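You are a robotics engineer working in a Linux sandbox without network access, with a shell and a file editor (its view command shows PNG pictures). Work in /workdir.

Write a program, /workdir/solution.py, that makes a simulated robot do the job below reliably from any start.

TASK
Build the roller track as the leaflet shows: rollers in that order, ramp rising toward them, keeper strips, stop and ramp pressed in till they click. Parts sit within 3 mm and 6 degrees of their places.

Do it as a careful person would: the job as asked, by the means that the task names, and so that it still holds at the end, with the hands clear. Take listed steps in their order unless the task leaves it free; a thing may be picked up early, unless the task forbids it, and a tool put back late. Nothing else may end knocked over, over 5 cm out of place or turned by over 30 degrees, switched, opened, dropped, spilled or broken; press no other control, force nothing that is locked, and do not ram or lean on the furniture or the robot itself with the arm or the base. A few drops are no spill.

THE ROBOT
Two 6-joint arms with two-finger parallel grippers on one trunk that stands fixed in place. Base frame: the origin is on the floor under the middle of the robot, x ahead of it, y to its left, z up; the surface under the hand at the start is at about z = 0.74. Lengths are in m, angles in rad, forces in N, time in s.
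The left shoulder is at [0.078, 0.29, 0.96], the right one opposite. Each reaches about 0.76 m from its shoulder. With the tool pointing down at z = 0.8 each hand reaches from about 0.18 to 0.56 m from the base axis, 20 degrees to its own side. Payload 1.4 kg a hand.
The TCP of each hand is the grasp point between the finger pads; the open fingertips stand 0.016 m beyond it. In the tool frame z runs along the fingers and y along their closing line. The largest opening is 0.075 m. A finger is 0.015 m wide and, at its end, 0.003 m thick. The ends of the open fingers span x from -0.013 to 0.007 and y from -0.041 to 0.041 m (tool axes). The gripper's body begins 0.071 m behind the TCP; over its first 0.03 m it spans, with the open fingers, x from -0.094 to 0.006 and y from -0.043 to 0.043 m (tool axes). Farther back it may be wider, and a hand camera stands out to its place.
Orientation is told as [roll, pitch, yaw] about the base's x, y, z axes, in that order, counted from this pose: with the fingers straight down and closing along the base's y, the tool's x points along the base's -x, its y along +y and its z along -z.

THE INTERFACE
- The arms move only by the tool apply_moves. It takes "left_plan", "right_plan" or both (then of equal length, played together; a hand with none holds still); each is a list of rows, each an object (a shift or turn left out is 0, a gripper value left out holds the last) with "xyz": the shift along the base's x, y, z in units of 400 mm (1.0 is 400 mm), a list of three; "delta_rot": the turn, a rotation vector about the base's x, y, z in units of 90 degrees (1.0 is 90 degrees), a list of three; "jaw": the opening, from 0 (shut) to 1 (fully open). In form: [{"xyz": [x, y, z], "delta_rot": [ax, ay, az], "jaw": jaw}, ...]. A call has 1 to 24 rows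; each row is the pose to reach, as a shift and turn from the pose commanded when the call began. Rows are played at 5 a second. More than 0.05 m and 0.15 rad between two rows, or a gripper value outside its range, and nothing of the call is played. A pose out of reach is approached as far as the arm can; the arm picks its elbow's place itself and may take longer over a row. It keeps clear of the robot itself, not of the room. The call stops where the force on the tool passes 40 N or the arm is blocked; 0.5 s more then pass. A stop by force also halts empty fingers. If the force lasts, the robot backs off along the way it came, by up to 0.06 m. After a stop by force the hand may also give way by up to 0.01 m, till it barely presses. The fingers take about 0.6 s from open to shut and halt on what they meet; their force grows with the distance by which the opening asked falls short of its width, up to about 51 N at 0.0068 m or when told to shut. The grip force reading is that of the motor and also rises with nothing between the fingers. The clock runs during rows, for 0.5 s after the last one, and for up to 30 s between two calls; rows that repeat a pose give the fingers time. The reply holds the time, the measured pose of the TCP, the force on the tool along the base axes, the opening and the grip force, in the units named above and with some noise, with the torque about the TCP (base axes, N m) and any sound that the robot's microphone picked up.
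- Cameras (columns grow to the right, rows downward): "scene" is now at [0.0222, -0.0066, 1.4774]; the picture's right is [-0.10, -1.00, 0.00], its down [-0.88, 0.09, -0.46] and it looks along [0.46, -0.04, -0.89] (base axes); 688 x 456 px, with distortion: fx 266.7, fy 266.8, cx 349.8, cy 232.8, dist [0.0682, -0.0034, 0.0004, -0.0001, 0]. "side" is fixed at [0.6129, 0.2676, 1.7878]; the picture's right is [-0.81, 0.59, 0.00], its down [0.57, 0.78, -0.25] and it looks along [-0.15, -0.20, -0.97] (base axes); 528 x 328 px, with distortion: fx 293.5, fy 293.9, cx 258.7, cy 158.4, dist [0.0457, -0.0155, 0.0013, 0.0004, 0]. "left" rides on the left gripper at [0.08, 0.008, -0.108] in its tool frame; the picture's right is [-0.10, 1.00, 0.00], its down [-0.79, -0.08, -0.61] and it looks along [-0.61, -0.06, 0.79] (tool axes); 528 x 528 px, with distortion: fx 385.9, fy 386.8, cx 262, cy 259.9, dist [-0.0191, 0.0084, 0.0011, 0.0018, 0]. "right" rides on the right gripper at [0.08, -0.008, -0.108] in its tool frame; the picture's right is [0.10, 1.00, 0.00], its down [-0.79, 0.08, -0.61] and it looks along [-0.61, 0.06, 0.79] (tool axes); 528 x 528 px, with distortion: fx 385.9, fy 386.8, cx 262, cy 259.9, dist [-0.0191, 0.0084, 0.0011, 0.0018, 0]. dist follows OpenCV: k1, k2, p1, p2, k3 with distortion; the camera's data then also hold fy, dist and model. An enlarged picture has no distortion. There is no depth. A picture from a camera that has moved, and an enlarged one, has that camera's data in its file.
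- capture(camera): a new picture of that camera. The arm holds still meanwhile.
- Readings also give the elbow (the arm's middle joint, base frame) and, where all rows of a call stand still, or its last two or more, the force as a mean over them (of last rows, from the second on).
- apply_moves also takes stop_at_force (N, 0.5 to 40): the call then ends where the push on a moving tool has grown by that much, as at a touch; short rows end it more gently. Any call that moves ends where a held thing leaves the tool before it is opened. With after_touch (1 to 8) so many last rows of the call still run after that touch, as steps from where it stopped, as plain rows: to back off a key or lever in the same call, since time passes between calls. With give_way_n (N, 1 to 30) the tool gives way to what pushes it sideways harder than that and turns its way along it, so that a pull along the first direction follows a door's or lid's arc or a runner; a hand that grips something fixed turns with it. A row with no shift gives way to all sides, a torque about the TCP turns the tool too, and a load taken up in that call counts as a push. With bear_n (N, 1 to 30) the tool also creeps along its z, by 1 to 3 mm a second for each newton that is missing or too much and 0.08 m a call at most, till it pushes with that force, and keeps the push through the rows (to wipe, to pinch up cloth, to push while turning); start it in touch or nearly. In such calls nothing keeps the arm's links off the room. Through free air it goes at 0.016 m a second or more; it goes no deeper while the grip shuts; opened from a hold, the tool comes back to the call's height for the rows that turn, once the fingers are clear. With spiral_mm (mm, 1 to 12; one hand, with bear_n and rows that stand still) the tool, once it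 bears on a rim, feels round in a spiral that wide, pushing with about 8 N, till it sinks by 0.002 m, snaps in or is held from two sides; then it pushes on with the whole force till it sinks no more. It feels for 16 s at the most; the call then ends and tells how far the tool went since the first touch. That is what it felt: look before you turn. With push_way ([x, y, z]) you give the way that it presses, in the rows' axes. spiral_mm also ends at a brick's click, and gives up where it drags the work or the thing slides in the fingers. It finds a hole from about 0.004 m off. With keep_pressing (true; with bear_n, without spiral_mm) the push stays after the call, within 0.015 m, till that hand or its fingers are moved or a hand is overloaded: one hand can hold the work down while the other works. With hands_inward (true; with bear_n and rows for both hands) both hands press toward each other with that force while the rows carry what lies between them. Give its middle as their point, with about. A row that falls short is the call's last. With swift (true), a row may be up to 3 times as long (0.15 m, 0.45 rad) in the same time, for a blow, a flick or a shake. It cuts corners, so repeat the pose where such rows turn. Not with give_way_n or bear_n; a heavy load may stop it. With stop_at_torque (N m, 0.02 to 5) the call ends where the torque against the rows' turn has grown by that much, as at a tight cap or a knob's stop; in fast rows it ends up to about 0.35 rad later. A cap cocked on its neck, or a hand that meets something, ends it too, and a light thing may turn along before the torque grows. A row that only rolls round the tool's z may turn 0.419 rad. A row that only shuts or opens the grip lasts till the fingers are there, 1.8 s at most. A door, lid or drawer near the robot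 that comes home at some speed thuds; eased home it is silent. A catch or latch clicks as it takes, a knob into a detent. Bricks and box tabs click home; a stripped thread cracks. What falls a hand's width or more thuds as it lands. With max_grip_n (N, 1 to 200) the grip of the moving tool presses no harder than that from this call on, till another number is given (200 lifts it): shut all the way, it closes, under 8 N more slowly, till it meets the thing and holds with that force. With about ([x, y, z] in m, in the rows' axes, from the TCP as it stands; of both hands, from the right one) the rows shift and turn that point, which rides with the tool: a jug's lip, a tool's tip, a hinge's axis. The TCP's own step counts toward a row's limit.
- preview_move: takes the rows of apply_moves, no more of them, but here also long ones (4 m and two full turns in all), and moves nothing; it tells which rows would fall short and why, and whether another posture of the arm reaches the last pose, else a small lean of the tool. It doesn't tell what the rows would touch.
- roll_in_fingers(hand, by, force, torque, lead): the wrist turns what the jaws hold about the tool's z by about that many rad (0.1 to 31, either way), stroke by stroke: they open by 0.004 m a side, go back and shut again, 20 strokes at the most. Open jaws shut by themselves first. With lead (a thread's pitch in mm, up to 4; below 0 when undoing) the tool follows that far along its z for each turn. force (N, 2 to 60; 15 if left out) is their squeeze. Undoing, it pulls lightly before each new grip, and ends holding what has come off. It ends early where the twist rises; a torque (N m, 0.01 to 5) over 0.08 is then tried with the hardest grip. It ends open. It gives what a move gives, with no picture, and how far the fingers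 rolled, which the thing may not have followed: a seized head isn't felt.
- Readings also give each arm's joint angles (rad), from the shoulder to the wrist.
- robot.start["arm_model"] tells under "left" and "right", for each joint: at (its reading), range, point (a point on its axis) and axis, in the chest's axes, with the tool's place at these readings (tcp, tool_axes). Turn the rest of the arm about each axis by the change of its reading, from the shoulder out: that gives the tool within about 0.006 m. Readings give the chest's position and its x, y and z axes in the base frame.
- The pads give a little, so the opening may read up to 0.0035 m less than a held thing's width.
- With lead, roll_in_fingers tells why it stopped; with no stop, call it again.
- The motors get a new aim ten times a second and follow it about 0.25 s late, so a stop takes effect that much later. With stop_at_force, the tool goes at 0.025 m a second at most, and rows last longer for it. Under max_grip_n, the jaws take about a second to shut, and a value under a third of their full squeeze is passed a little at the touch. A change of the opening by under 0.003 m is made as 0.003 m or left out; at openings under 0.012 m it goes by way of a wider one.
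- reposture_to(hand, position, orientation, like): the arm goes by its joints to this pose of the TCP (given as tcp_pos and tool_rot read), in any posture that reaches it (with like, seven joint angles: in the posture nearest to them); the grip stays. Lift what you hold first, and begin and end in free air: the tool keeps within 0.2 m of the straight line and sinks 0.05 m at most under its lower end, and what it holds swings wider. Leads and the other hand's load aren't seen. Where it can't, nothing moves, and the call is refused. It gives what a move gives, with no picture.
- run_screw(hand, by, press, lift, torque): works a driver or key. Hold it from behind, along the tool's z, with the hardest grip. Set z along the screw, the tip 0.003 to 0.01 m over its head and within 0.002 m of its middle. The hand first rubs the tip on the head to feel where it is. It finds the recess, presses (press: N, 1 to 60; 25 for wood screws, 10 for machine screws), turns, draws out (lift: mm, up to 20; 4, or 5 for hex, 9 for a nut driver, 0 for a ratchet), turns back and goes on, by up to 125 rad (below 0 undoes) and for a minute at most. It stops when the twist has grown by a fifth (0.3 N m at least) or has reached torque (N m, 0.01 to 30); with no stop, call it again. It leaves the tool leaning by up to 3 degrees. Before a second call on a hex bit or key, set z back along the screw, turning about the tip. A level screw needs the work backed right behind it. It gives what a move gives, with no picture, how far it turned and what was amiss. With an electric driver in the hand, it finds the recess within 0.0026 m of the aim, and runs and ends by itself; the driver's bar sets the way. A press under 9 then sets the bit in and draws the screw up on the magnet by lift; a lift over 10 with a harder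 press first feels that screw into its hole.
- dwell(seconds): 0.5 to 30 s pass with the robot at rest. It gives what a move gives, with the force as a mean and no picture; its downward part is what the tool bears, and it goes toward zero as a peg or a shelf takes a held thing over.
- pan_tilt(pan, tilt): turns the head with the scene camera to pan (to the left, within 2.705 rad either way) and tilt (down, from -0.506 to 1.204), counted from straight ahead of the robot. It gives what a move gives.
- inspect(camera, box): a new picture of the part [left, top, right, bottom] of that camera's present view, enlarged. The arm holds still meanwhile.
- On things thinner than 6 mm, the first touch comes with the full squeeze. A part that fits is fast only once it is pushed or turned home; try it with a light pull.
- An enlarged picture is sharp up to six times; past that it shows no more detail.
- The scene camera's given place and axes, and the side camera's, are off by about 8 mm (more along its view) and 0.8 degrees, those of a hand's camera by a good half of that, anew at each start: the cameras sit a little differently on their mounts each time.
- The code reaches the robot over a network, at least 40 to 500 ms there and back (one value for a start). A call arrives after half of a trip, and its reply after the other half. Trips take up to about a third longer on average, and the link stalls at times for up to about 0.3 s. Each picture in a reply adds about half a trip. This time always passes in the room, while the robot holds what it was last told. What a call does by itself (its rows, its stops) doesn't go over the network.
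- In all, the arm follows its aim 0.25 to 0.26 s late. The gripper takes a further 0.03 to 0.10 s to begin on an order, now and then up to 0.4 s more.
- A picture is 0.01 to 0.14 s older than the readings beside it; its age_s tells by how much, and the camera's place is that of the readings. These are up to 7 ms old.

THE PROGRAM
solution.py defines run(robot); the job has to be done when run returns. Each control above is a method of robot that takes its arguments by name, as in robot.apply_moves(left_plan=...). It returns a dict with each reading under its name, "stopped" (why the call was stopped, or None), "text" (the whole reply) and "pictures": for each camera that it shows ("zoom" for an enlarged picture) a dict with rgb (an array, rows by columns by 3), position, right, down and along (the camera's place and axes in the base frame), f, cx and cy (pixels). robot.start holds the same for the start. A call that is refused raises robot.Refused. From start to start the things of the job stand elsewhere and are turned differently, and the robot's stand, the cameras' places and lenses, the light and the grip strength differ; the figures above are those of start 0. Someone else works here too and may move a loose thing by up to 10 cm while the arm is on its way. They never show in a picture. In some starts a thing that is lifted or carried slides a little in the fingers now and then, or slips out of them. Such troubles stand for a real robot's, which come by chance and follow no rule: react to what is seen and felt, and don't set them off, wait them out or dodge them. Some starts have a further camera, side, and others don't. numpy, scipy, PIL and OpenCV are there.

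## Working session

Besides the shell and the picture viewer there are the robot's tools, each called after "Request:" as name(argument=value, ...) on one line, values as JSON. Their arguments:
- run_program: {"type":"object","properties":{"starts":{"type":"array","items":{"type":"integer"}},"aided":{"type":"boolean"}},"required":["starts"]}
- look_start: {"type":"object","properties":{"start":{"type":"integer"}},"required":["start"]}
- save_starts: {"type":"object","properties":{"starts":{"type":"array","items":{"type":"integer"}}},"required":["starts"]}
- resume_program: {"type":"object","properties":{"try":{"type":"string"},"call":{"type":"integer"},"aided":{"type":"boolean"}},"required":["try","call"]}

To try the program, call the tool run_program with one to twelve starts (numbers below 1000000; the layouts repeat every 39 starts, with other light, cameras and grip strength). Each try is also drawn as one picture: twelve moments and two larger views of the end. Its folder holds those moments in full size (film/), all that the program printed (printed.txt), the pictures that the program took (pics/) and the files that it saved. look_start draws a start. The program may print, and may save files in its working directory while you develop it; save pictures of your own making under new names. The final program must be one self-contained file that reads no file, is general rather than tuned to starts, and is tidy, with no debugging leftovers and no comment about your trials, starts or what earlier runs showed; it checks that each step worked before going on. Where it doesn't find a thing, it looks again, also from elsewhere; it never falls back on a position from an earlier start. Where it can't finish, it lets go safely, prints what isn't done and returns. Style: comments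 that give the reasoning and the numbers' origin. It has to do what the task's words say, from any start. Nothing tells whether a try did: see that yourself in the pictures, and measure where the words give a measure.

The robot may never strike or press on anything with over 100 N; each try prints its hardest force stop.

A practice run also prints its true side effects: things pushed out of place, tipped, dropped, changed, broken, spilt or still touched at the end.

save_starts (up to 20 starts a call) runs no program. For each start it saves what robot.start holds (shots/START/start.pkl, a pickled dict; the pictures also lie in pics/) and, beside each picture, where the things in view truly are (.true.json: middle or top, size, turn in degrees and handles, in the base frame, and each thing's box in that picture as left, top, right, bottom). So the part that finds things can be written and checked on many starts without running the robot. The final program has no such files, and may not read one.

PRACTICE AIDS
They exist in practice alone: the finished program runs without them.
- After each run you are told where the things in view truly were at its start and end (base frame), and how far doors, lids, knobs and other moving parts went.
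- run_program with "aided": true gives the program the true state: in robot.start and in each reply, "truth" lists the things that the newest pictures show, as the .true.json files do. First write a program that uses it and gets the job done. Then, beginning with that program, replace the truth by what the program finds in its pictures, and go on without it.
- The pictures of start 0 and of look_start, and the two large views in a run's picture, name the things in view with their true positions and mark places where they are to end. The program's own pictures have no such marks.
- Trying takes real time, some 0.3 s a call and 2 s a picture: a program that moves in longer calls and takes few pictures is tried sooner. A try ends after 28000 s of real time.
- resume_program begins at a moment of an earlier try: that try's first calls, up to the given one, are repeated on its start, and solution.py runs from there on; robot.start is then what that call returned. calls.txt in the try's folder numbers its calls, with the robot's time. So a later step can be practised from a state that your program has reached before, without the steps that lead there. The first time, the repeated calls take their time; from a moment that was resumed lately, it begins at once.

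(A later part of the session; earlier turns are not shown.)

```bash
sed -n 1840,2380p /tmp/clean.py
```

```text
STAND_OFF = 0.09  # from this far back a hand comes to take a part from the other
HAND_HULL = make_gripper(FULL_GAP).hull


def carried(T, P):
    """The points P (n, 3), or a set for each pose, moved by each of the poses T."""
    return P @ T[:, :3, :3].transpose(0, 2, 1) + T[:, None, :3, 3]


def reach_costs(arm, T, gap):
    leeway = arm.leeway(T, np.minimum(gap, FULL_GAP))
    slant = np.arccos(np.clip(-T[..., 2, 2], -1, 1))
    costs = np.where(leeway > 0.06, 3 * np.clip(1 - leeway / 0.3, 0, 1) ** 2 + slant ** 2, NEVER)
    for bad in arm.shunned:
        costs += 3 * (np.linalg.norm((T - bad) * [0.08, 0.08, 0.08, 1], axis=(-2, -1)) < 0.03)
    return costs


def over_mat(T, width):
    """Which of the tool poses keep the hand off the mat."""
    fingers = ONE_FINGER.hull + np.multiply.outer(width / 2, Y)[:, None]
    P = np.concatenate([fingers, fingers * [1, -1, 1], np.broadcast_to(PALM.hull, (len(T),) + PALM.hull.shape)], 1)
    return (carried(T, P)[..., 2] + np.where(P[..., 2] > -0.012, 1.5, -5) * MM).min(1) > TABLE


def hand_costs(arm, terrain, T, width, spare=SPARE):
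    """What it costs the arm to stand at the poses T and to open and shut there."""
    costs = reach_costs(arm, T, width + spare) + NEVER * ~over_mat(T, width + spare)
    tip = np.tile(FINGER_POINTS[:, 2] > -0.012, 2)
    for step in ("body", "open", "shut"):
        i = np.flatnonzero(costs < NEVER)
        room = terrain.room(carried(T[i], BODY_POINTS if step == "body" else finger_points(width[i] + spare * (step == "open"))))
        cost = BODY_COSTS[room] if step == "body" else np.where(tip, TIP_COSTS[room], BODY_COSTS[room]) / 2
        costs[i] += cost.max(1, initial=0) + NEVER * (cost >= NEVER / 2).any(1)
    return costs


FIELD_LOW, FIELD_STEP = np.array([-0.125, -0.09, -0.23]), 0.003


@cache
def hand_field(gap_mm):
    """Distances from a hand, in a grid round it."""
    free = np.ones((88, 61, 93), bool)
    free[tuple(np.round((make_gripper(gap_mm * MM).skin(0.003) - FIELD_LOW) / FIELD_STEP).astype(int).T)] = False
    return (distance_transform_edt(free) * FIELD_STEP).astype(np.float32)


@cache
def taking_hands(shape):
    """The grasps by which a part can be taken from the other hand, and for each the points of the
    taking hand and of its way in."""
    g = GRASPS[shape]
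    takers = np.flatnonzero(g.square & (g.width < 0.02 if shape is STRIP else True))
    P = np.concatenate([finger_points(g.width[takers] + k * SPARE)[:, k::9] for k in (0, 2)], 1)
    P = np.concatenate([P, P[:, P[0, :, 2] > 0] - 0.03 * UP, np.broadcast_to(BODY_POINTS[::4], (len(P),) + BODY_POINTS[::4].shape)], 1)
    return takers, carried(g.at[takers], P).astype(np.float32)


@cache
def meeting_costs(shape, held, width):
    """What each of those grasps costs while the first hand holds the part. held: that tool pose, flattened."""
    field, back = hand_field(round((width + SPARE) / MM)), inv(np.reshape(held, (4, 4)))
    takers, points = taking_hands(shape)
    at = points @ (back[:3, :3].T / FIELD_STEP).astype(np.float32)
    at = (at + ((back[:3, 3] - FIELD_LOW) / FIELD_STEP + 0.5).astype(np.float32)).astype(np.int32)
    room = field.ravel()[np.ravel_multi_index(np.moveaxis(at, -1, 0), field.shape, mode="clip")].min(1)
    # The robot refuses to move once the middle of one camera is within about 45 mm of the other hand.
    T = back @ GRASPS[shape].at[takers]
    cameras = T[:, :3, :3] @ CAMERA + T[:, :3, 3], np.einsum("ni,nij->nj", CAMERA - T[:, :3, 3], T[:, :3, :3])
    room = np.minimum(room, np.minimum(*map(PALM.gap, cameras)) - 0.048)
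    return np.where(room > 0.008, 2 * np.clip(1 - room / 0.025, 0, 1), NEVER)


def meeting_places(kind, nearest):
    """Poses in which one hand can offer a part to the other, well above the mat, from that x on."""
    tips = [(pitch, roll) for pitch in (0, -22, 22) for roll in (-45, 45, -20, 20, -70, 70)] + [(0, 0)]
    for x, yaws in ((max(0.32, nearest), (0, 25, -25, 70, -70)), (max(0.39, nearest + 0.02), (0, 45, -45, 90))):
        for yaw in yaws:
            for pitch, roll in tips:
                for spin in range(0, 360, 180 if kind is KEEPER else 90):
                    R = rot_z(yaw * DEG) @ rot_y(pitch * DEG) @ rot_x(roll * DEG) @ rot_z(spin * DEG)
                    yield pose(R, [x, 0, TABLE + 0.12 + 0.07 * abs(np.sin(pitch * DEG))] - R @ kind.middle)


def fingertips_on(arm, spot, leans=(0, 20, 30, 40, 48, -20, -35, -48)):
    """Tool poses that put the lowest corner of the shut fingertips on the spot, or their flat ends if upright."""
    away, tips = heading(spot - arm.shoulder[:3, 3]), ONE_FINGER.hull[ONE_FINGER.hull[:, 2] > 0]
    tips = np.vstack([tips, tips * [1, -1, 1]])
    turns = [rot_z(away + side * DEG) @ rot_y(-lean * DEG) @ rot_z(spin * DEG) @ DOWN
             for lean in leans for side in (0, 25, -25, 60, -60)[:5 if lean else 1] for spin in range(0, 360, 30)]
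    return np.array([pose(R, spot - R @ tips[tips @ R[2] < (tips @ R[2]).min() + 0.5 * MM].mean(0)) for R in turns])


def trailed(kind, T, spot, pull):
    """The poses through which a part at T goes when pulled at a spot. A strip's far end follows like a trailer."""
    poses = []
    tail = apply(T, [-0.095 * np.sign((spot - T[:3, 3]) @ T[:3, 0]), 0, 0.013])
    for step in np.linspace(0, 1, 7)[1:]:
        there = spot + step * pull
        turn = wrap(heading(tail - there) - heading(tail - spot)) if kind is KEEPER else 0.0
        poses.append(shift(*there) @ pose(rot_z(turn)) @ shift(*-spot) @ T)
    return np.array(poses)


class Dragging:
    """Plans how to pull a part, with the shut fingertips pressed on it, to where a hand can take it."""

    PULLS = [length * rot_z(a)[0] for length in (0.025, 0.045, 0.07, 0.1) for a in np.arange(16) * np.pi / 8]

    def __init__(self, bench, part, seat):
        self.bench, self.part, self.seat, self.grasps = bench, part, seat, GRASPS[part.shape]
        self.rest, g = bench.terrain(part), self.grasps
        # The grasps that keep clear of the mat do so wherever the part is pulled.
        usable = np.flatnonzero(over_mat(part.T @ g.at, g.span + SPARE))
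        self.usable = usable[np.argsort(g.cost[usable])][::1 + len(usable) // 400]
        self.good = self.usable[g.cost[self.usable] < g.cost[self.usable].min(initial=NEVER) + 4]
        held_fast = part.lies_at(bench.channel.T @ seat) or part.kind.round and any(map(part.lies_at, cradles(bench.fixtures)))
        self.cost, self.way = (NEVER, None) if held_fast or not len(usable) else self.best()

    def spots(self, T):
        """Where the part can be pressed on: a strip near its ends, the others in the middle."""
        kind, top = self.part.kind, raise_to(np.zeros(GRID, np.float32), self.part.shape, T)
        spots = apply(T, [(-0.085, 0, 0.013), (0.085, 0, 0.013)] if kind is KEEPER else [kind.middle])
        return np.c_[spots[:, :2], top[cell(spots)]]

    def pulls(self, T, spot):
        """The pulls that run into nothing, each with the pose after it. The part may come off what it lies on."""
        skin = self.part.kind.skin[::4]
        rubbing, on_mat = (self.rest.room(apply(T, skin)) < 3).sum(), self.bench.mat[cell(apply(T, skin))].mean()
        for pull in self.PULLS:
            poses = trailed(self.part.kind, T, spot, pull)
            P = carried(poses, skin)
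            if (self.rest.room(P) < 3).sum(1).max() <= rubbing and self.bench.mat[cell(P[-1])].mean() >= min(on_mat, 0.9):
                yield pull, poses[-1]

    def lack(self, T):
        """How far the good grasps are from being within reach; it shows the way when one pull isn't enough."""
        return min(np.maximum(0.25 - arm.leeway(T @ self.grasps.at[self.good], self.grasps.span[self.good]), 0).min() for arm in self.bench.arms)

    def taking_cost(self, T):
        g, i = self.grasps, self.usable
        return min((g.cost[i] + hand_costs(arm, self.rest, T @ g.at[i], g.span[i])).min() for arm in self.bench.arms)

    def hands(self, spot):
        """For each arm that can put its fingertips on the spot: its best tool poses, and their costs."""
        for arm in self.bench.arms:
            tools = fingertips_on(arm, spot)
            costs = self.hand_costs(arm, tools)
            best = np.argsort(costs)[:min(24, (costs < NEVER).sum())]
            if len(best):
                yield arm, tools[best], costs[best]

    def hand_costs(self, arm, tools):
        return hand_costs(arm, self.rest, shift(0, 0, 0.004) @ tools, np.zeros(len(tools)), 0)

    def ways(self, T):
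        """All that a hand can do with the part at T: its cost, and arm, tool pose, pull and the part's pose after it."""
        for spot in self.spots(T):
            hands = list(self.hands(spot))
            for pull, end in self.pulls(T, spot) if hands else ():
                costs = [(own + self.hand_costs(arm, shift(*pull) @ tools), arm, tools) for arm, tools, own in hands]
                cost, arm, tools = min(costs, key=lambda c: c[0].min())
                # Going back to where it has lain before leads nowhere.
                again = any(far < 0.015 and turn < 5 * DEG for far, turn in (apart(end, was) for was in self.part.trail))
                if cost.min() < NEVER:
                    yield 2 + 0.4 * cost.min() + 10 * norm(pull) + 20 * again, (arm, tools[cost.argmin()], pull, end)

    def best(self):
        """The cost of the pulls, four at most, that end with the part easiest to take; and the first of them."""
        starts, best = [(0.0, self.part.T, None)], (NEVER, None)
        for depth in range(4):
            ends = [(spent + cost, way[3], first or way) for spent, T, first in starts for cost, way in self.ways(T)]
            ends.sort(key=lambda end: end[0] + 30 * self.lack(end[1]))
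            for spent, T, first in ends[:20] + ends[20::1 + len(ends) // 25]:
                best = min(best, (spent + self.taking_cost(T), first), key=lambda b: b[0])
            if best[0] < 14 + 8 * depth:
                break
            starts = []
            for end in ends:
                if len(starts) < 5 and all(np.dot(apart(end[1], other[1]), (1, 0.1)) > 0.04 + 0.02 * depth for other in starts):
                    starts.append(end)
        return best


def goal_costs(arm, terrain, T, width):
    """From an upright hand the camera sees best whether a part lies over its place."""
    return hand_costs(arm, terrain, T, width, SPARE / 2) + 8 * (1 + T[:, 2, 2])


def rough_costs(bench, kind, parts, seats):
    """What it costs to bring each of the parts to each of the seats, with no other part in the way."""
    g, terrain = GRASPS[kind.shape], bench.terrain(*bench.parts)
    goals = [bench.channel.T @ moved(seat, FITS[kind.shape].drop * UP) for seat in seats]
    takes = np.array([[hand_costs(arm, terrain, p.T @ g.at, g.span) + g.cost + 1 for arm in bench.arms] for p in parts])
    puts = np.array([[np.min([goal_costs(arm, terrain, T @ twin @ g.held, g.width) for twin in kind.twins], axis=0)
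                      for arm in bench.arms] for T in goals])
    straight = (takes[:, None] + puts).min((2, 3))
    passed = (takes.min(2)[:, None] + puts.min(2)[:, ::-1]).min(2) + (NEVER if kind.round else 8)
    there = [[p.lies_at(bench.channel.T @ seat) for seat in seats] for p in parts]
    return np.where(there, 0.0, np.minimum(np.minimum(straight, passed), 30.0))


class Plan:
    """The cheapest ways to get a part to one of its goals: straight, by setting it down and taking
    it anew, or from hand to hand. A stop on the way is (what, the part's pose there, cost)."""

    def __init__(self, bench, part, seat):
        self.bench, self.arms, self.part, self.seat = bench, bench.arms, part, seat
        self.grasps, self.terrain = GRASPS[part.shape], bench.terrain(part)
        goal = bench.channel.T @ moved(seat, FITS[part.shape].drop * UP)
        self.stops = [("goal", goal @ twin, 0.0) for twin in part.kind.twins]
        self.takers = self.onward = None
        # From a strip's goal to where its way in begins.
        self.backward = bench.channel.T @ slanted(seat, *WAY_IN[0]) @ shift(*-seat[:3, 3]) @ inv(bench.channel.T)

    def widen(self):
        """Takes in the stops on the way, for up to two changes of grip."""
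        g, kind = self.grasps, self.part.kind
        self.stops += [("rest", T, 5.0) for T in self.bench.resting_places(self.part, self.terrain)]
        if not kind.round:
            self.stops += [("air", T, 5.0) for T in meeting_places(kind, self.bench.inland[0, 0])]
        self.takers = i = taking_hands(self.part.shape)[0]
        # For each arm, stop and taking grasp: the cost from there on.
        self.onward = np.full((2, len(self.stops), len(i)), NEVER)
        there = [self.stop_costs(k, g.held[i], g.width[i]) for k in (0, 1)]
        for _ in range(2):
            self.onward = np.array([c + g.cost[i] + self.to_go(k, g.held[i], g.width[i], c).min(0) for k, c in enumerate(there)])

    def stop_costs(self, k, held, widths):
        """What it costs arm k to stand at each stop, with each of these grasps."""
        arm, rows = self.arms[k], []
        for what, T, cost in self.stops:
            tools = T @ held
            if what == "air":
                wrist = carried(tools, -WRIST_TO_TCP[None])[:, 0] - apply(T, self.part.kind.middle)
                low = carried(tools, HAND_HULL)[..., 2].min(1) < TABLE + 0.07
                costs = reach_costs(arm, tools, widths + 3 * SPARE) + NEVER * (low | (wrist[:, 1] * SIDE[arm.hand] < 0.02))
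                i = np.flatnonzero(costs < NEVER)
                costs[i] += NEVER * (arm.leeway(tools[i] @ shift(0, 0, -STAND_OFF), widths[i] + 3 * SPARE) < 0)
                rows.append(cost / 2 + costs)
            elif what == "rest":
                rows.append(cost / 2 + hand_costs(arm, self.terrain, tools, widths, SPARE / 2))
            else:
                leeway = arm.leeway(self.backward @ tools, widths) if self.part.kind is KEEPER else 1.0
                rows.append(goal_costs(arm, self.terrain, tools, widths) + np.interp(leeway, (-0.3, 0.03, 0.25), (40, 2, 0)))
        return np.array(rows)

    def to_go(self, k, held, widths, there=None):
        """For each stop and each of these grasps of arm k, the cost of all that remains if that stop is next."""
        total = self.stop_costs(k, held, widths) if there is None else there.copy()
        if self.stops[-1][0] == "air":
            meet = np.array([meeting_costs(self.part.shape, tuple(T.ravel()), w) for T, w in zip(held, widths)])
        for s, (what, _, _) in enumerate(self.stops):
            if what == "rest":
                total[s] += self.onward[:, s].min()
            elif what == "air":
                good = self.onward[1 - k, s] < NEVER
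                total[s] += (meet[:, good] + self.onward[1 - k, s, good]).min(1, initial=NEVER)
        return total

    def first_step(self):
        """From where the part lies: the cost of the whole way, the arm that takes it, and the grasp."""
        g, best = self.grasps, (NEVER, None, None)
        for k, arm in enumerate(self.arms):
            costs = hand_costs(arm, self.terrain, self.part.T @ g.at, g.span) + g.cost + NEVER * (g.cost >= LOOSE)
            i = np.argsort(costs)[:min((costs < NEVER).sum(), 250)]
            if len(i):
                costs = costs[i] + self.to_go(k, g.held[i], g.width[i]).min(0)
                best = min(best, (costs.min(), arm, i[costs.argmin()]), key=lambda b: b[0])
        if best[0] > 6 and self.onward is None:  # a stop on the way costs that much at least
            self.widen()
            return self.first_step()
        return best

    def next_stop(self, arm):
        """For the part as the arm now holds it: what comes next (None: nothing will do), the part's pose
        there, and the other hand's grasp."""
        # Fingers that hold a roller too deep land on the walls, and it drops the last bit.
        k, held = self.arms.index(arm), inv(arm.grip) @ shift(0, 0, -0.003 * self.part.kind.round)
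        total = self.to_go(k, held[None], np.array([arm.width]))[:, 0]
        if total.min() > 8 and self.onward is None:
            self.widen()
            return self.next_stop(arm)
        what, T, _ = self.stops[total.argmin()]
        if total.min() >= NEVER or what != "air":
            return what if total.min() < NEVER else None, T, None
        costs = meeting_costs(self.part.shape, tuple(held.ravel()), arm.width) + self.onward[1 - k, total.argmin()]
        return what, T, self.takers[costs.argmin()]


class Detour(Plan):
    """For a part that lies so that no grasp leads on to its seat: any grasp will do to get it to the free mat."""

    def first_step(self):
        g = self.grasps = ACROSS_DRUM if self.part.kind.round else self.grasps
        costs = np.array([hand_costs(arm, self.terrain, self.part.T @ g.at, g.span) + g.cost for arm in self.arms])
        k, i = np.unravel_index(costs.argmin(), costs.shape)
        return costs[k, i], self.arms[k] if costs[k, i] < NEVER else None, i

    def next_stop(self, arm):
        return None, None, None


# ---------------------------------------------------------------- the bench as the robot knows it

# In the order of the search: strips may lie on other things, and the dark ramp is what is left over.
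PARTS = sorted((kind for kind, _ in PLACES), key=lambda kind: kind is not KEEPER)


def tool_turn(yaw, out=0.0, lean=0.0):
    """Tool orientation by its yaw, its tilt away from the camera's side and its lean, in degrees."""
    return rot_z(yaw * DEG) @ rot_y(-out * DEG) @ rot_x(lean * DEG) @ DOWN


def without_fingers(pic, tool):
    """Blanks the wedge of a hand's picture that the shut fingers hide, and the gripper's body below it."""
    wedge = np.round(pic.pixels(apply(tool, np.array([(10, 0, 35), (10, 32, -50), (10, -32, -50)]) * MM))).astype(np.int32)
    pic.rgb = cv2.fillConvexPoly(pic.rgb.copy(), wedge, (0, 0, 0))
    pic.rgb[wedge[1:, 1].min():] = 0
    return pic


class Bench:
    def __init__(self, robot):
        self.link = Link(robot)
        self.arms = [Arm(self.link, hand) for hand in HANDS]
        self.tall, self.inland = np.zeros(GRID, np.float32), np.c_[VIEW_X, VIEW_Y]
        self.fixtures, self.parts = [], []
        self.eye = self.area = self.mat = None  # the scene camera's pose; the free mat in its view and on the grid

    @property
    def things(self):
        """All that lies on the bench."""
        return self.fixtures + [p for p in self.parts if all(p is not arm.held for arm in self.arms)]

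    @property
    def channel(self):
        return self.fixtures[0]

    @property
    def seated(self):
        return [p for p in self.parts if p.seat is not None]

    @property
    def assembly(self):
        """The channel's shape with the parts that sit in it; they hide most of its own edges."""
        return compound([Thing(TRACK, np.eye(4))] + [Thing(p.kind, p.seat) for p in self.seated])

    def sitting(self, seat):
        return next((p for p in self.seated if apart(p.seat, seat)[0] < 0.01), None)

    def astray(self, part):
        """Whether a part has fallen on the channel."""
        P = np.abs(apply(inv(self.channel.T) @ part.T, part.kind.skin))
        cradled = part.kind.round and any(map(part.lies_at, cradles([self.channel])))
        return part.seat is None and not cradled and ((P[:, 0] < 0.24) & (P[:, 1] < 0.022)).any()

    def missing(self, parts):
        kinds = list(PARTS)
        for part in parts:
            kinds.remove(part.kind)
        return kinds

    def move_channel(self, T):
        self.channel.T = T
        for part in self.seated:
            part.T = T @ part.seat

    def other(self, arm):
        return self.arms[1 - self.arms.index(arm)]

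    def terrain(self, *without):
        return Terrain(self.tall, self.inland, [t for t in self.things if t not in without])

    def terrain_with(self, arm):
        """The terrain for the other hand, when this one holds a part in the middle."""
        hand = Thing(TRACK, arm.T)
        hand.shape = make_gripper(arm.gap)
        return Terrain(self.tall, self.inland, self.things + [hand, arm.held])

    def resting_places(self, part, terrain):
        """Where a part can be set down on its way: a roller in a free notch, others on free mat."""
        others = [t for t in self.things if t is not part]
        if part.kind.round:
            return [T @ twin for T in cradles([self.channel]) for twin in SPINS
                    if all(norm(t.middle - T[:3, 3]) > 0.03 for t in others if t.kind.round)]
        if part.kind is KEEPER:
            return []
        free = (terrain.maps[..., 0] < TABLE) & self.mat
        room = cv2.distanceTransform(free.astype(np.uint8), cv2.DIST_L2, 3)
        rows, cols = np.indices(GRID)
        places = []
        for x, y in ((0.33, 0.45), (0.33, 0.2), (0.3, 0), (0.33, -0.2), (0.33, -0.45)):
            r, c = cell(np.array([x, y]))
            merit = np.minimum(room, 70) - 0.25 * np.hypot(rows - r, cols - c)
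            r, c = np.unravel_index(merit.argmax(), GRID)
            if room[r, c] > 40:
                places += [pose(rot_z(yaw), [VIEW_X[1] - r * MM, VIEW_Y[1] - c * MM, TABLE]) @ rest
                           for yaw in np.arange(0, 360, 45) * DEG for rest in part.kind.rests[:2]]
        return places

    def park(self, arm):
        """Out of the scene camera's view and of the other arm's way; with a load, over the mat's corner."""
        side = SIDE[arm.hand]
        goal = pose(tool_turn(45 * side), [0.2, 0.52 * side, 1.0])
        if arm.held:
            goal = pose(tool_turn(45 * side, 25), [*np.clip([0.3, 0.55 * side], *self.inland), 0.95])
        if apart(arm.T, goal)[0] > 0.03:
            arm.travel(goal, self.terrain(), 0.03)
        if arm.adrift and not arm.held:
            with suppress(Trouble):  # the next approach finds the aim too, only less well
                arm.regain_aim()

    def overview(self):
        """The bench from above: the scene camera's whole view, and seven enlarged parts of it."""
        for arm in self.arms:
            self.park(arm)
        whole = self.link.picture("scene")
        pictures = [whole]
        half = 0.31 * whole.f[0] * np.array([1, whole.size[1] / whole.size[0]])
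        for x, y in [(0.29, y) for y in (0.47, 0.16, -0.16, -0.47)] + [(0.63, y) for y in (0.38, 0, -0.38)]:
            u = np.clip(whole.pixels(np.array([x, y, TABLE])), half + 1, whole.size - half - 1)
            pictures.append(self.link.enlarged("scene", np.r_[u - half, u + half]))
        return top_view(pictures)

    def survey(self):
        """The first look. The head stays as it is afterward, so that all overviews agree."""
        for tilt in (1.0, 0.88, 1.12):
            self.link.call("pan_tilt", pan=0.0, tilt=tilt)
            view = self.overview()
            self.area, cards = bench_area(view)
            self.fixtures = find_fixtures(view, self.area)
            if len(self.fixtures) == 5:
                break
        if not self.fixtures or self.channel.kind is not TRACK:
            raise Trouble("the channel isn't to be seen")
        self.eye, self.mat = view.at, on_grid(view, self.area) > 0
        self.inland = inland_of(self.mat)
        self.parts = find_parts(view, self.area, PARTS, self.fixtures)
        self.tall = tall_things(view, self.area, cards, self.things)

    def has_left(self, part, view):
        """Whether a seated part is seen to be gone. It may be hidden, and under a strip a roller can't get out."""
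        if any(p.fast and (p is part or p.kind is KEEPER and abs(p.seat[0, 3] - part.seat[0, 3]) < 0.1) for p in self.seated):
            return False
        hiders = hiders_in(view, [p for p in self.parts if p in self.things and p.seat is None], 15 * MM)
        return painted(view, part.kind, inv(view.at) @ part.T, hiders)[1] > 0.6 and find_as_before(view, part, self.things) < 0.15

    def review(self, search=True):
        """Finds channel and parts anew, and checks the seated ones. Tells whether the channel had moved."""
        view = self.overview()
        view.at = self.eye
        cards = bench_area(view)[1]
        T = find_channel_again(view, self.area, self.assembly, self.channel.T, self.fixtures[1:])
        if T is None:
            raise Trouble("the channel isn't to be seen")
        shifted = apart(T, self.channel.T)[0] > 0.003 or apart(T, self.channel.T)[1] > 0.8 * DEG
        if shifted:
            self.move_channel(T)
        sure = self.seated + [arm.held for arm in self.arms if arm.held]
        loose = [p for p in self.parts if p not in sure]
        self.parts = sure + find_parts(view, self.area, self.missing(sure), self.fixtures + self.seated, loose)
        gone = [part for part in self.seated if self.has_left(part, view)]
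        self.parts = [part for part in self.parts if part not in gone]
        self.parts += find_parts(view, self.area, [part.kind for part in gone], self.things)
        self.tall = tall_things(view, self.area, cards, self.things)
        if search and self.missing(self.parts):
            self.search()
            self.tall = tall_things(view, self.area, cards, self.things)
        return shifted

    def search(self):
        """Looks for the missing parts from near by, with the hands' cameras."""
        for arm in self.arms:
            for (x, out), y in product(((0.24, 0), (0.4, 12), (0.58, 24)), (0.45, 0.15)):
                T = view_pose(arm, tool_turn(0, out), np.array([x, y * SIDE[arm.hand], TABLE]), 0.36, (262, 110))
                if arm.held or not self.missing(self.parts) or arm.leeway(T) < 0.08:
                    continue
                arm.travel(T, self.terrain(), 0.03, jaw=0.0)
                view = top_view([without_fingers(arm.look(), arm.T)])
                area = self.area & cv2.erode(view.rgb.any(2).astype(np.uint8), disc(9))
                found = find_parts(view, area, self.missing(self.parts), self.things)
                self.parts += [p for p in found if p.score > 0.35]
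            self.park(arm)

    def sight_poses(self, arm, terrain):
        """Views of the fixtures, with the wrist in all the ways that the work will need. Where one is out of
        reach, the nearest other point of a fixture takes its place."""
        side, hand = SIDE[arm.hand], hand_points(FULL_GAP)[::3]
        ends = [apply(self.channel.T, [x, 0, 0.02]) for x in (-0.15, 0.15)]
        end, middle = max(ends, key=lambda p: p[1] * side), self.channel.middle
        rack, holder = [max((t.middle for t in self.fixtures if t.kind is kind), key=lambda p: p[1] * side, default=end)
                        for kind in (ROLLER_RACK, STRIP_HOLDER)]
        points = [apply(t.T, t.kind.middle + k * t.shape.hull.max(0) * X) for t in self.fixtures for k in (0, -0.4, 0.4, -0.8, 0.8)]
        for wanted, yaw, out, lean, distance in (
                (end, -20, 0, 0, 0.36), (end, 0, 20, 0, 0.27), (end, 40, 0, -15, 0.28), (rack, 80, 0, 0, 0.27),
                (rack, 0, -10, 15, 0.28), (end, -50, -15, 0, 0.29), (end, -90, 0, 0, 0.25), (holder, -90, 0, 25, 0.26),
                (middle, -80, 25, 10, 0.26), (middle, -40, 10, -20, 0.27), (middle, -10, 30, 0, 0.25),
                (end, 0, -10, 0, 0.25)):
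            for point in [wanted] + sorted(points, key=lambda p: norm(p - wanted)):
                T = view_pose(arm, tool_turn(yaw * side, out, lean * side), point, distance)
                T = moved(T, UP * max(0.0, terrain.shortfall(apply(T, hand)) + 0.055))
                if arm.leeway(T) > 0.1:
                    yield T
                    break

    def calibrate(self):
        """Tells whether both hands saw enough."""
        calibration = Calibration(self.arms, self.fixtures)
        terrain, seen = self.terrain(), []
        for arm in self.arms:
            for gap in (0.02, FULL_GAP):
                arm.fingers(gap)
                calibration.see_fingers(arm)
            seen.append(0)
            for T in self.sight_poses(arm, terrain):
                with suppress(Trouble):  # one view less does no harm
                    arm.travel(T, terrain, 0.055)
                    arm.settle(T, tries=1)
                    seen[-1] += calibration.see_fixtures(arm, self.parts) > 0
            self.park(arm)
        return min(seen) >= 6


# ---------------------------------------------------------------- close looks with a hand's camera

PADS = 0.01 * UP  # in the tool's frame: where the pads mostly touch a part
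HEAD = 0.035 * UP  # a strip rolls round this point of its head between the fingertips


def other_stances(part, within):
    """The other ways to lie that would cover the same patch of mat, to within that much."""
    kind, T = part.kind, part.T
    level = T[:3, np.argmin(np.abs(T[2, :3]))]
    frame = pose(rot_z(heading(level)), part.middle)
    P = apply(inv(frame) @ T, part.shape.hull)
    found = [T]
    for rest in kind.rests:
        for quarter in range(4):
            R = pose(rot_z(quarter * np.pi / 2)) @ rest
```

```bash
sed -n 2380,2760p /tmp/clean.py
```

```text
            R = pose(rot_z(quarter * np.pi / 2)) @ rest
            S = frame @ shift(*(P.min(0) + P.max(0))[:2] / 2, P[:, 2].min()) @ R
            alike = np.abs(np.ptp(apply(R, part.shape.hull), axis=0) - np.ptp(P, axis=0))[:2].max() < within
            if alike and all(apart(S, other @ twin)[1] > 30 * DEG for other in found for twin in kind.twins):
                found.append(S)
    return [] if kind.round else found[1:]


class Sight:
    """A picture of a hand's camera, and what can be measured in it."""

    def __init__(self, bench, arm):
        self.bench, self.arm, self.pic = bench, arm, arm.look()
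        self.tool = arm.T
        other = bench.other(arm)
        self.hands = [own_hand(arm), (make_gripper(other.gap), inv(self.pic.at) @ other.T, 3 * MM)]

    def hiders(self, *without):
        things = self.bench.things + [self.arm.held] * (self.arm.held is not None)
        return self.hands + hiders_in(self.pic, [t for t in things if t not in without])

    def spill(self, part, T):
        """The share of the part's colour round it that it leaves unexplained; that shows up a fit on the wrong edges."""
        paint = part.kind.paints[0]
        if paint in ("white", "black"):  # too much else has these
            return 0.0
        own, others = np.zeros((2, *self.pic.rgb.shape[:2]), np.uint8)
        for t in self.bench.things:
            if t is not part and paint in t.kind.paints:
                silhouette(self.pic, t.shape, t.T, others)
        far = cv2.distanceTransform(1 - silhouette(self.pic, part.shape, T, own), cv2.DIST_L2, 3)
        far = far[self.pic.paint(paint) & (cv2.dilate(others, disc(13)) == 0) & (far < 25)]
        return (far > 3.5).sum() / max(len(far), 1)  # px; blur spreads colour that far

    def fit(self, part, T, spread):
        """The part's pose near T, and how well that explains the picture."""
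        pic, hiders, best = self.pic, self.hiders(part), (T, -1.0)
        for xi in search(pic, part.shape, inv(pic.at) @ T, spread, hiders, 4):
            fit = refine(pic, part.shape, inv(pic.at) @ T, spread, xi, hiders)
            # From near by the edges tell more than the colour, which the hand's shadow changes.
            score = fit.share * (0.3 + 0.7 * painted(pic, part.kind, fit.T, hiders)[0]) - 0.002 * fit.strain
            score = score * min(1.0, fit.seen / 150) - self.spill(part, pic.at @ fit.T)
            best = max(best, (pic.at @ fit.T, score), key=lambda f: f[1])
        return best

    def near(self, part, T, shifts, turns):
        """A fit whose leeway is given in mm and degrees; for a strip along it, across it and upward."""
        axes = rot_z(heading(T[:3, 0])) if part.kind is KEEPER else np.eye(3)
        return self.fit(part, T, play(part.kind, T, np.multiply(shifts, MM), np.multiply(turns, DEG), axes))

    def loose(self, part):
        """Sets a lying part's pose right; tells whether it was found."""
        # Each fit with the lead that it needs over the plainest one.
        fits = [(self.near(part, T, (3, 3, 0.9), (1.5, 1.5, 3)), 0.04 * (T is not part.T))
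                for T in [part.T] + other_stances(part, 0.013)]
        if part.kind is KEEPER:  # slid along its length, it matches all but its ends
            fits.append((self.near(part, part.T, (25, 2, 0.9), (1.5, 0.7, 1.5)), 0.04))
        cradled = part.kind.round and any(map(part.lies_at, cradles(self.bench.fixtures)))
        if max(score for (_, score), _ in fits) < (0.45 if cradled else 0.7):  # a cradle shades and hides a roller
            fits.append((self.near(part, part.T, (7, 7, 6), (8, 8, 8)), 0.1))
        if part.kind.round and not cradled:
            others = [t for t in self.bench.things if t is not part]
            fits += [(self.near(part, grounded(part.kind, pose(R, part.middle), self.bench.eye[:3, 3], others)[0], (4, 4, 3), 9), 0.1)
                     for R in TUMBLES if max(score for (_, score), _ in fits) < 0.7]
        (T, score), _ = max(fits, key=lambda f: f[0][1] - f[1])
        if part.kind is KEEPER and abs(T[2, 2]) < 0.5:  # its roll shows poorly, so the plain one is preferred
            roll = np.arcsin(KEEPER.rests[1][2, 2]) - np.arcsin(T[2, 2])
            flat = T @ pose(None, part.kind.middle) @ pose(rot_x(-roll * np.sign(T[2, 1]))) @ pose(None, -part.kind.middle)
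            fits.append((self.near(part, flat, (3, 3, 0.9), (0.3, 0.7, 1.5)), -0.08))
            (T, score), _ = max(fits, key=lambda f: f[0][1] - f[1])
        found = score > (0.33 if cradled else 0.4)
        if found:
            part.T = upright(T) if part.kind.round else T
        return found

    def sits(self, part, seat):
        """Whether a part lies in its seat, the right way round; it may still stand a little proud."""
        there = Thing(part.kind, self.bench.channel.T @ (shift(*seat[:3, 3]) if part.kind.round else seat))
        fits = [self.near(part, T, (1.2, 1.2, 1), (1, 1, 0.7)) for T in [there.T] + other_stances(there, 0.003)]
        least = 0.35 if part.kind.round else 0.45  # the walls and the hand shade a roller
        return there.lies_at(fits[0][0]) and fits[0][1] > max(least, max(score for _, score in fits) - 0.06)

    def offered(self, part):
        """The same for a part in the other hand. Its distance is better known from the arms than from the picture."""
        axes, giver = self.tool[:3, :3], self.bench.other(self.arm).T
        T, score = self.fit(part, part.T, play(part.kind, part.T, [0.002, 0.002, 0.0005], 1.5 * DEG, axes))
        if score < 0.5:  # the giver's own camera tells poorly how it swings and rolls between the pads
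            pivot = apply(giver, PADS)
            spread = np.c_[play(part.kind, part.T, [0.004, 0.004, 0.0015], 1.5 * DEG, axes),
                           play(part.kind, part.T, 0, 4 * DEG, giver[:3, :3], pivot)[:, 4],
                           play(part.kind, part.T, 0, 4 * DEG, part.T[:3, :3], pivot)[:, 3]]
            swung = self.fit(part, part.T, spread)
            if swung[1] > score + 0.1:
                T, score = swung
        if score > 0.3:
            part.T = T
        return score > 0.3

    def in_fingers(self, grip, shifts, turns, roll):
        """A fit of the held part whose leeway is given in mm and degrees, in the tool's axes."""
        part, T, pivot = self.arm.held, self.tool @ grip, apply(self.tool, PADS)
        spread = play(part.kind, T, np.multiply(shifts, MM), np.multiply(turns, DEG), self.tool[:3, :3], pivot)
        return self.fit(part, T, np.c_[spread, play(part.kind, T, 0, roll * DEG, T[:3, :3], pivot)[:, 3]])

    def held(self):
        """Measures how the part sits in the fingers. It can slide and swing between the pads; only a strip
        can also roll out of their plane."""
        arm, part = self.arm, self.arm.held
        slid = arm.grip @ inv(arm.meant)
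        last = pose(rot_y(log_rot(slid[:3, :3])[1]), slid[:3, 3] * [1, 0, 1]) @ arm.meant
        tight, slipped = ((1.2, 0.15, 1), (0.2, 0.8, 0.2)), ((8, 0.2, 4), (0.3, 10, 0.3))
        # Each guess with its leeway, and the lead that it needs over the plainest one. A small part shows
        # its swing poorly, so the grip that was meant stands unless the picture is clearly against it.
        guesses, roll, poor = [(arm.meant, tight, 0), (last, tight, 0.05), (last, slipped, 0.13)], 0, 0.45
        if part.kind is KEEPER:
            grips, roll, poor = [last], 4 * (abs(last[1, 1]) < 0.7), 0.65  # it rolls if held by its edges
            if not roll and arm.gap > arm.width - 0.0005:  # flat, the pads would give 1 mm
                grips, roll = [last @ pose(rot_x(a * DEG), HEAD) @ shift(*-HEAD) for a in (-10, 10)], 3
            guesses = [(grip, *rest) for rest in ((((1.5, 0.15, 1), (0.2, 2, 0.2)), 0), (slipped, 0.04)) for grip in grips]
        fits = [(self.in_fingers(grip, *leeway, roll), lead) for grip, leeway, lead in guesses]
        if max(score for (_, score), _ in fits) < poor:
            fits.append((self.in_fingers(arm.grip, (4, 2, 4), (10, 8, 8), roll), guesses[-1][2] + 0.04))
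        (T, score), _ = max(fits, key=lambda f: f[0][1] - f[1])
        T = T if score > 0.33 else None
        if T is not None:
            arm.grip = inv(self.tool) @ T
        part.T = self.tool @ arm.grip
        return T is not None

    def channel(self, seat):
        """Where a seat in the channel lies as this arm sees it, or None; the channel's pose follows."""
        channel = self.bench.channel
        T, shape, hiders = channel.T, self.bench.assembly, self.hiders(channel, *self.bench.seated)
        fits = []
        # Its long edges fit even when it has been pushed along them, so a wider search gets its say too.
        for shifts, yaw, lead in (((2, 2, 1), 0.5, 0.0), ((13, 4, 1), 1.2, 0.06)):
            spread = play(TRACK, T, np.multiply(shifts, MM), np.array([0.3, 0.3, yaw]) * DEG, T[:3, :3], (T @ seat)[:3, 3])
            fit = fit_shape(self.pic, shape, inv(self.pic.at) @ T, spread, hiders)
            fits.append((self.pic.at @ fit.T, fit.share - 0.002 * fit.strain - lead))
        T, score = max(fits, key=lambda f: f[1])
        # The notches are all alike, so only a small shift can be told from here.
        if score < 0.44 or apart(T @ seat, channel.T @ seat)[0] > 0.012:
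            return None
        R, p = rot_z(heading(T[:3, 0])), (T @ seat)[:3, 3]
        self.bench.move_channel(pose(R, [*(p - R @ seat[:3, 3])[:2], TABLE]))
        return T @ seat


# ---------------------------------------------------------------- taking, passing and putting parts

def clear_of(terrain, T, points):
    """The tool's pose straight above T in which these points of it are clear of everything."""
    return moved(T, UP * max(0.0, terrain.shortfall(apply(T, points))))


class Handler:
    def __init__(self, bench):
        self.bench, self.arms = bench, bench.arms
        self.trying = None  # the arm at work, and the pose that it is to take

    def close_on(self, arm, part, grasps, i):
        arm.fingers(0.0)
        # The pads give by up to 3.5 mm.
        if not grasps.width[i] - 0.005 < arm.gap < grasps.span[i] + 0.003:
            raise Trouble(f"the fingers missed the {part.kind.name}")
        # The pads turn and centre the part; in their plane it stays where they found it.
        off = (inv(arm.T) @ part.T @ grasps.at[i])[:3, 3] * [1, 0, 1]
        arm.held, arm.width = part, grasps.width[i]
        arm.grip = arm.meant = shift(*off) @ inv(grasps.held[i])

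    def check_hold(self, arm):
        sight = Sight(self.bench, arm)
        if arm.gap < arm.width - 0.005 or not sight.held():
            raise Trouble(f"the {arm.held.kind.name} slipped")
        return sight

    def find(self, sight, part):
        """Sets a lying part's pose right. A low camera may have something in its way, so it also looks from higher up."""
        if not sight.loose(part):
            sight.arm.settle(moved(sight.tool, 0.055 * UP), tries=1)
            if not Sight(self.bench, sight.arm).loose(part):
                raise Trouble(f"the {part.kind.name} is not where it was")

    def look_over(self, plan, trust):
        """Brings a hand over the part and finds its exact pose; gives that arm and the best grasp.
        With trust, a part that is found in its seat needs neither."""
        bench, part = self.bench, plan.part
        for _ in range(3):
            (_, arm, i), g = plan.first_step(), plan.grasps
            if arm is None and part.lies_at(bench.channel.T @ plan.seat):
                return None, None
            if arm is None:
                raise Trouble(f"no way to take the {part.kind.name}")
            T = part.T @ g.at[i]
            self.trying = arm, T
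            bench.park(bench.other(arm))
            hover = moved(clear_of(bench.terrain(), T, hand_points(FULL_GAP)), 0.012 * UP)
            # Wide open fingers hide least of the part, but near the robot's body there is no room for them.
            gap = FULL_GAP if arm.leeway(hover) > 0.1 else min(g.span[i] + SPARE, FULL_GAP)
            arm.travel(moved(hover, RUN_UP * UP), bench.terrain(), jaw=gap)
            arm.settle(hover, tries=1)
            sight = Sight(bench, arm)
            if trust and norm(apply(bench.channel.T @ plan.seat, part.kind.middle) - part.middle) < 0.02:
                if sight.channel(plan.seat) is not None and sight.sits(part, plan.seat):
                    return None, None
            self.find(sight, part)
            far, turn = apart(T, part.T @ g.at[i])
            if far < 0.007 and turn < 8 * DEG:
                return arm, i
        raise Trouble(f"the pictures of the {part.kind.name} disagree")

    def pick(self, arm, part, g, i):
        # Where there is room the fingers open wider, since one that comes down on a part's edge tips it.
        T, rest = part.T @ g.at[i], self.bench.terrain(part)
        gaps = np.minimum(g.span[i] + SPARE + np.arange(0, 0.013, 0.004), FULL_GAP)
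        rooms = np.minimum(rest.room(apply(T, finger_points(gaps))).min(1), 4)  # four MARGINS are 3 mm
        leeways = np.minimum(arm.leeway(np.array([T] * len(gaps)), gaps), 0.06)
        gap = gaps[np.logical_and.accumulate((rooms >= rooms[0]) & (leeways >= leeways[0]))].max()
        if g is GRASPS[ROLLER]:  # the fingertips must shut over the walls on which it rests
            T = moved(T, np.clip(rest.shortfall(apply(T, finger_points(g.width[i]))) - MM, 0, 0.003) * UP)
        start = clear_of(self.bench.terrain(), T, hand_points(gap))
        arm.fingers(gap)
        # A lying strip's edges are 4 and 5 mm high; only a touch gets the fingertips surely that low.
        lower = 0.008 * (part.kind is KEEPER and abs(part.T[2, 2]) < 0.5)
        aim = moved(T, -lower * UP)
        for _ in range(3):
            arm.settle(start)
            arm.glide(start, aim)
            if lower or (arm.T - T)[2, 3] > (-0.0015 if part.kind.round else -0.0022):
                break
            aim = moved(aim, 0.8 * (T - arm.T)[:3, 3])  # a joint that turns back on the way may overshoot
        if (arm.T - T)[2, 3] > max(0.0055, lower):
            raise Trouble(f"the fingers met something beside the {part.kind.name}")
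        self.close_on(arm, part, g, i)
        arm.nudge(0.05 * UP, 6)
        self.check_hold(arm)

    def drag(self, plan):
        """Pulls a part that no hand can take, with the shut fingertips pressed on it."""
        bench, part, (arm, T, pull, end) = self.bench, plan.part, plan.way
        self.trying = arm, T
        bench.park(bench.other(arm))
        above = moved(clear_of(bench.terrain(), T, hand_points(0)), 0.005 * UP)
        arm.travel(moved(above, RUN_UP * UP), bench.terrain(), jaw=0.0)
        arm.settle(above, tries=2)
        was = part.T
        self.find(Sight(bench, arm), part)
        T = moved(T, apply(part.T @ inv(was), T[:3, 3]) - T[:3, 3])
        pressed = moved(T, -0.014 * UP)  # that presses with about 4 N
        arm.glide(above, pressed)
        # The hand trails its aim by 7 to 20 mm, so the aim goes on until the readings show the whole pull.
        start, aim, more = arm.T, pressed, norm(pull) + 0.007
        for _ in range(3):
            aim, before = moved(aim, more * unit(pull)), aim
            arm.glide(before, aim, 0.004)
            more = min(norm(pull) + 0.002 - (arm.T - start)[:3, 3] @ unit(pull), 0.012)
            if more < 0.004:
                break
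        arm.glide(aim, moved(T, pull + 0.04 * UP))
        part.T, part.trail = end, part.trail + [was]
        bench.review()

    def hand_over(self, giver, T, grasps, i):
        bench, part, taker = self.bench, giver.held, self.bench.other(giver)
        bench.park(taker)
        self.trying = giver, T @ inv(giver.grip)
        giver.travel(T @ inv(giver.grip), bench.terrain())
        giver.settle(T @ inv(giver.grip), tries=1)
        self.check_hold(giver)
        at, gap = part.T @ grasps.at[i], min(grasps.width[i] + 3 * SPARE, FULL_GAP)
        back = -at[:3, 2]
        self.trying = taker, at
        taker.retreat = back, gap
        taker.travel(moved(at, STAND_OFF * back), bench.terrain_with(giver), jaw=gap)
        taker.settle(moved(at, 0.04 * back), back=back, tries=1)
        self.check_hold(giver)
        if not Sight(bench, taker).offered(part):
            raise Trouble(f"the {part.kind.name} doesn't show to the other hand")
        at = part.T @ grasps.at[i]
        start = moved(at, 0.022 * back)
        taker.settle(start, back=back)
        taker.glide(start, at)
        self.close_on(taker, part, grasps, i)
        taker.retreat, giver.retreat = None, (-giver.T[:3, 2], min(giver.width + 2 * SPARE, FULL_GAP))
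        self.withdraw(giver)
        self.check_hold(taker)
        return taker

    def withdraw(self, arm):
        """Takes a hand away from the other one. If the robot finds them too near, it cuts the calls short
        until a row leads far enough out."""
        (back, gap), arm.held, arm.retreat = arm.retreat, None, None
        arm.fingers(gap, may_stop=True)
        arm.nudge(0.038 * back, 1 if arm.adrift else 3, may_stop=True)
        arm.nudge(0.062 * back, 2, may_stop=True)
        self.bench.park(arm)

    def line_up(self, arm, goal, seat):
        """Holds the part just above its goal and gives that goal as a picture shows it, with the part."""
        for _ in range(3):
            T = goal @ inv(arm.grip)
            self.trying = arm, T
            points = np.vstack([hand_points(arm.gap), apply(arm.grip, arm.held.kind.skin)])
            above = clear_of(self.bench.terrain(), T, points)
            if apart(arm.T, above)[0] > 0.05:
                arm.travel(moved(above, RUN_UP * UP), self.bench.terrain())
            arm.settle(above, tries=2)
            sight = self.check_hold(arm)
            if seat is not None:
                goal = sight.channel(seat)
                if goal is None:
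                    raise Trouble("the channel is not where it was")
            far, turn = apart(T, goal @ inv(arm.grip))
            if far < 0.003 and turn < 2 * DEG:
                break
        return goal, (above - T)[2, 3]

    def let_go(self, arm, spare=SPARE):
        part = arm.held
        part.T = arm.T @ arm.grip
        arm.fingers(arm.width + spare)
        arm.held = None
        arm.nudge(0.04 * UP, 6)

    def sink(self, arm, T, rim, deep, lift, rubs=()):
        """Lowers the part toward T in short stages, and tells whether it got deep enough. The fits leave 0.4 mm
        a side, and the hand lands that far off by chance; so a part that comes down on a rim is rubbed round on it."""
        level, rubs = rim - 0.006, list(rubs)
        arm.approach(moved(T, level * UP), run=lift + 0.012 - level)
        if norm((arm.T - T)[:2, 3]) > 0.0025:  # the approach went astray
            rubs, level = [], -1.0
        while True:
            high = (arm.T - T)[2, 3]
            if high < 0.0025 or -0.01 < level <= 0 and high < deep:
                return True
            # Friction alone leaves the hand up to 4 mm short of its aim.
            if high - level < 0.007 and level > -0.005:
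                level, was = max(level - 0.007, -0.005), level
                arm.glide(moved(T, was * UP), moved(T, level * UP), 0.004)
            elif rubs:
                level, radius = max(high - 0.007, -0.005), rubs.pop(0)
                turns = np.linspace(0, 1, 19)
                arm.trace([moved(T, rot_z(3 * np.pi * t) @ [radius * min(1, 6 * t, 6 - 6 * t), 0, level]) for t in turns])
            else:
                arm.learn(moved(T, high * UP))
                arm.glide(moved(T, (high - 0.007) * UP), moved(T, lift * UP))
                return False

    def slot_in(self, arm, channel, seat, skew, roll):
        """A strip fits between its groove's end blocks more closely than a picture can place it. So it goes in
        slanting, inner end first: down along the wall's outside, then on against the middle block, then level.
        At first its upper end is swung out by `skew` degrees, so that it is the lower one that finds the wall.
        Its web is swung inward under its head by `roll` degrees.
        Gives 0 if it went in, 1 if it landed outside of the groove, and -1 if on the wall."""
        along, out = np.sign(seat[:2, 3])

        def at(back, beside, high, lean=2, *turns):
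            # High up, each degree that the hand leans out would cost 4 mm of its reach.
            rolled = pose(rot_x(-out * (roll if high < 30 else min(roll, 0)) * DEG), HEAD) @ shift(*-HEAD)
            return channel @ slanted(seat, back, beside, high, lean, *turns) @ rolled @ pose(seat[:3, :3]) @ inv(arm.grip)

        def off_by(T):
            return (arm.T - T)[:3, 3] @ channel[:3, :3] * [along, out, 1] / MM

        top, leaning, low = [at(*off, 5, skew) for off in WAY_IN]
        arm.settle(top, 0.002, apply(arm.grip, arm.held.shape.hull), tries=3, onward=leaning)
        arm.glide(top, leaning)
        if off_by(leaning)[2] > 5 or norm(off_by(leaning)) > 15:
            arm.glide(arm.T, top)
            return -1
        arm.glide(leaning, low, 0.003)
        if off_by(low)[2] > 6 or abs(off_by(low)[1]) > 7:  # on the lip, or outside of it
            arm.glide(arm.T, top)
            return 1
        for back in range(5, -16, -4):
            low, was = at(back, -1, 11), low
            arm.glide(was, low, 0.002)
            # The block shows as a lag, which friction alone can bring to 7 mm for a moment.
            if off_by(low)[0] > (4.5 if back < 0 else 9):
                break
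        else:  # no block, so no groove
```

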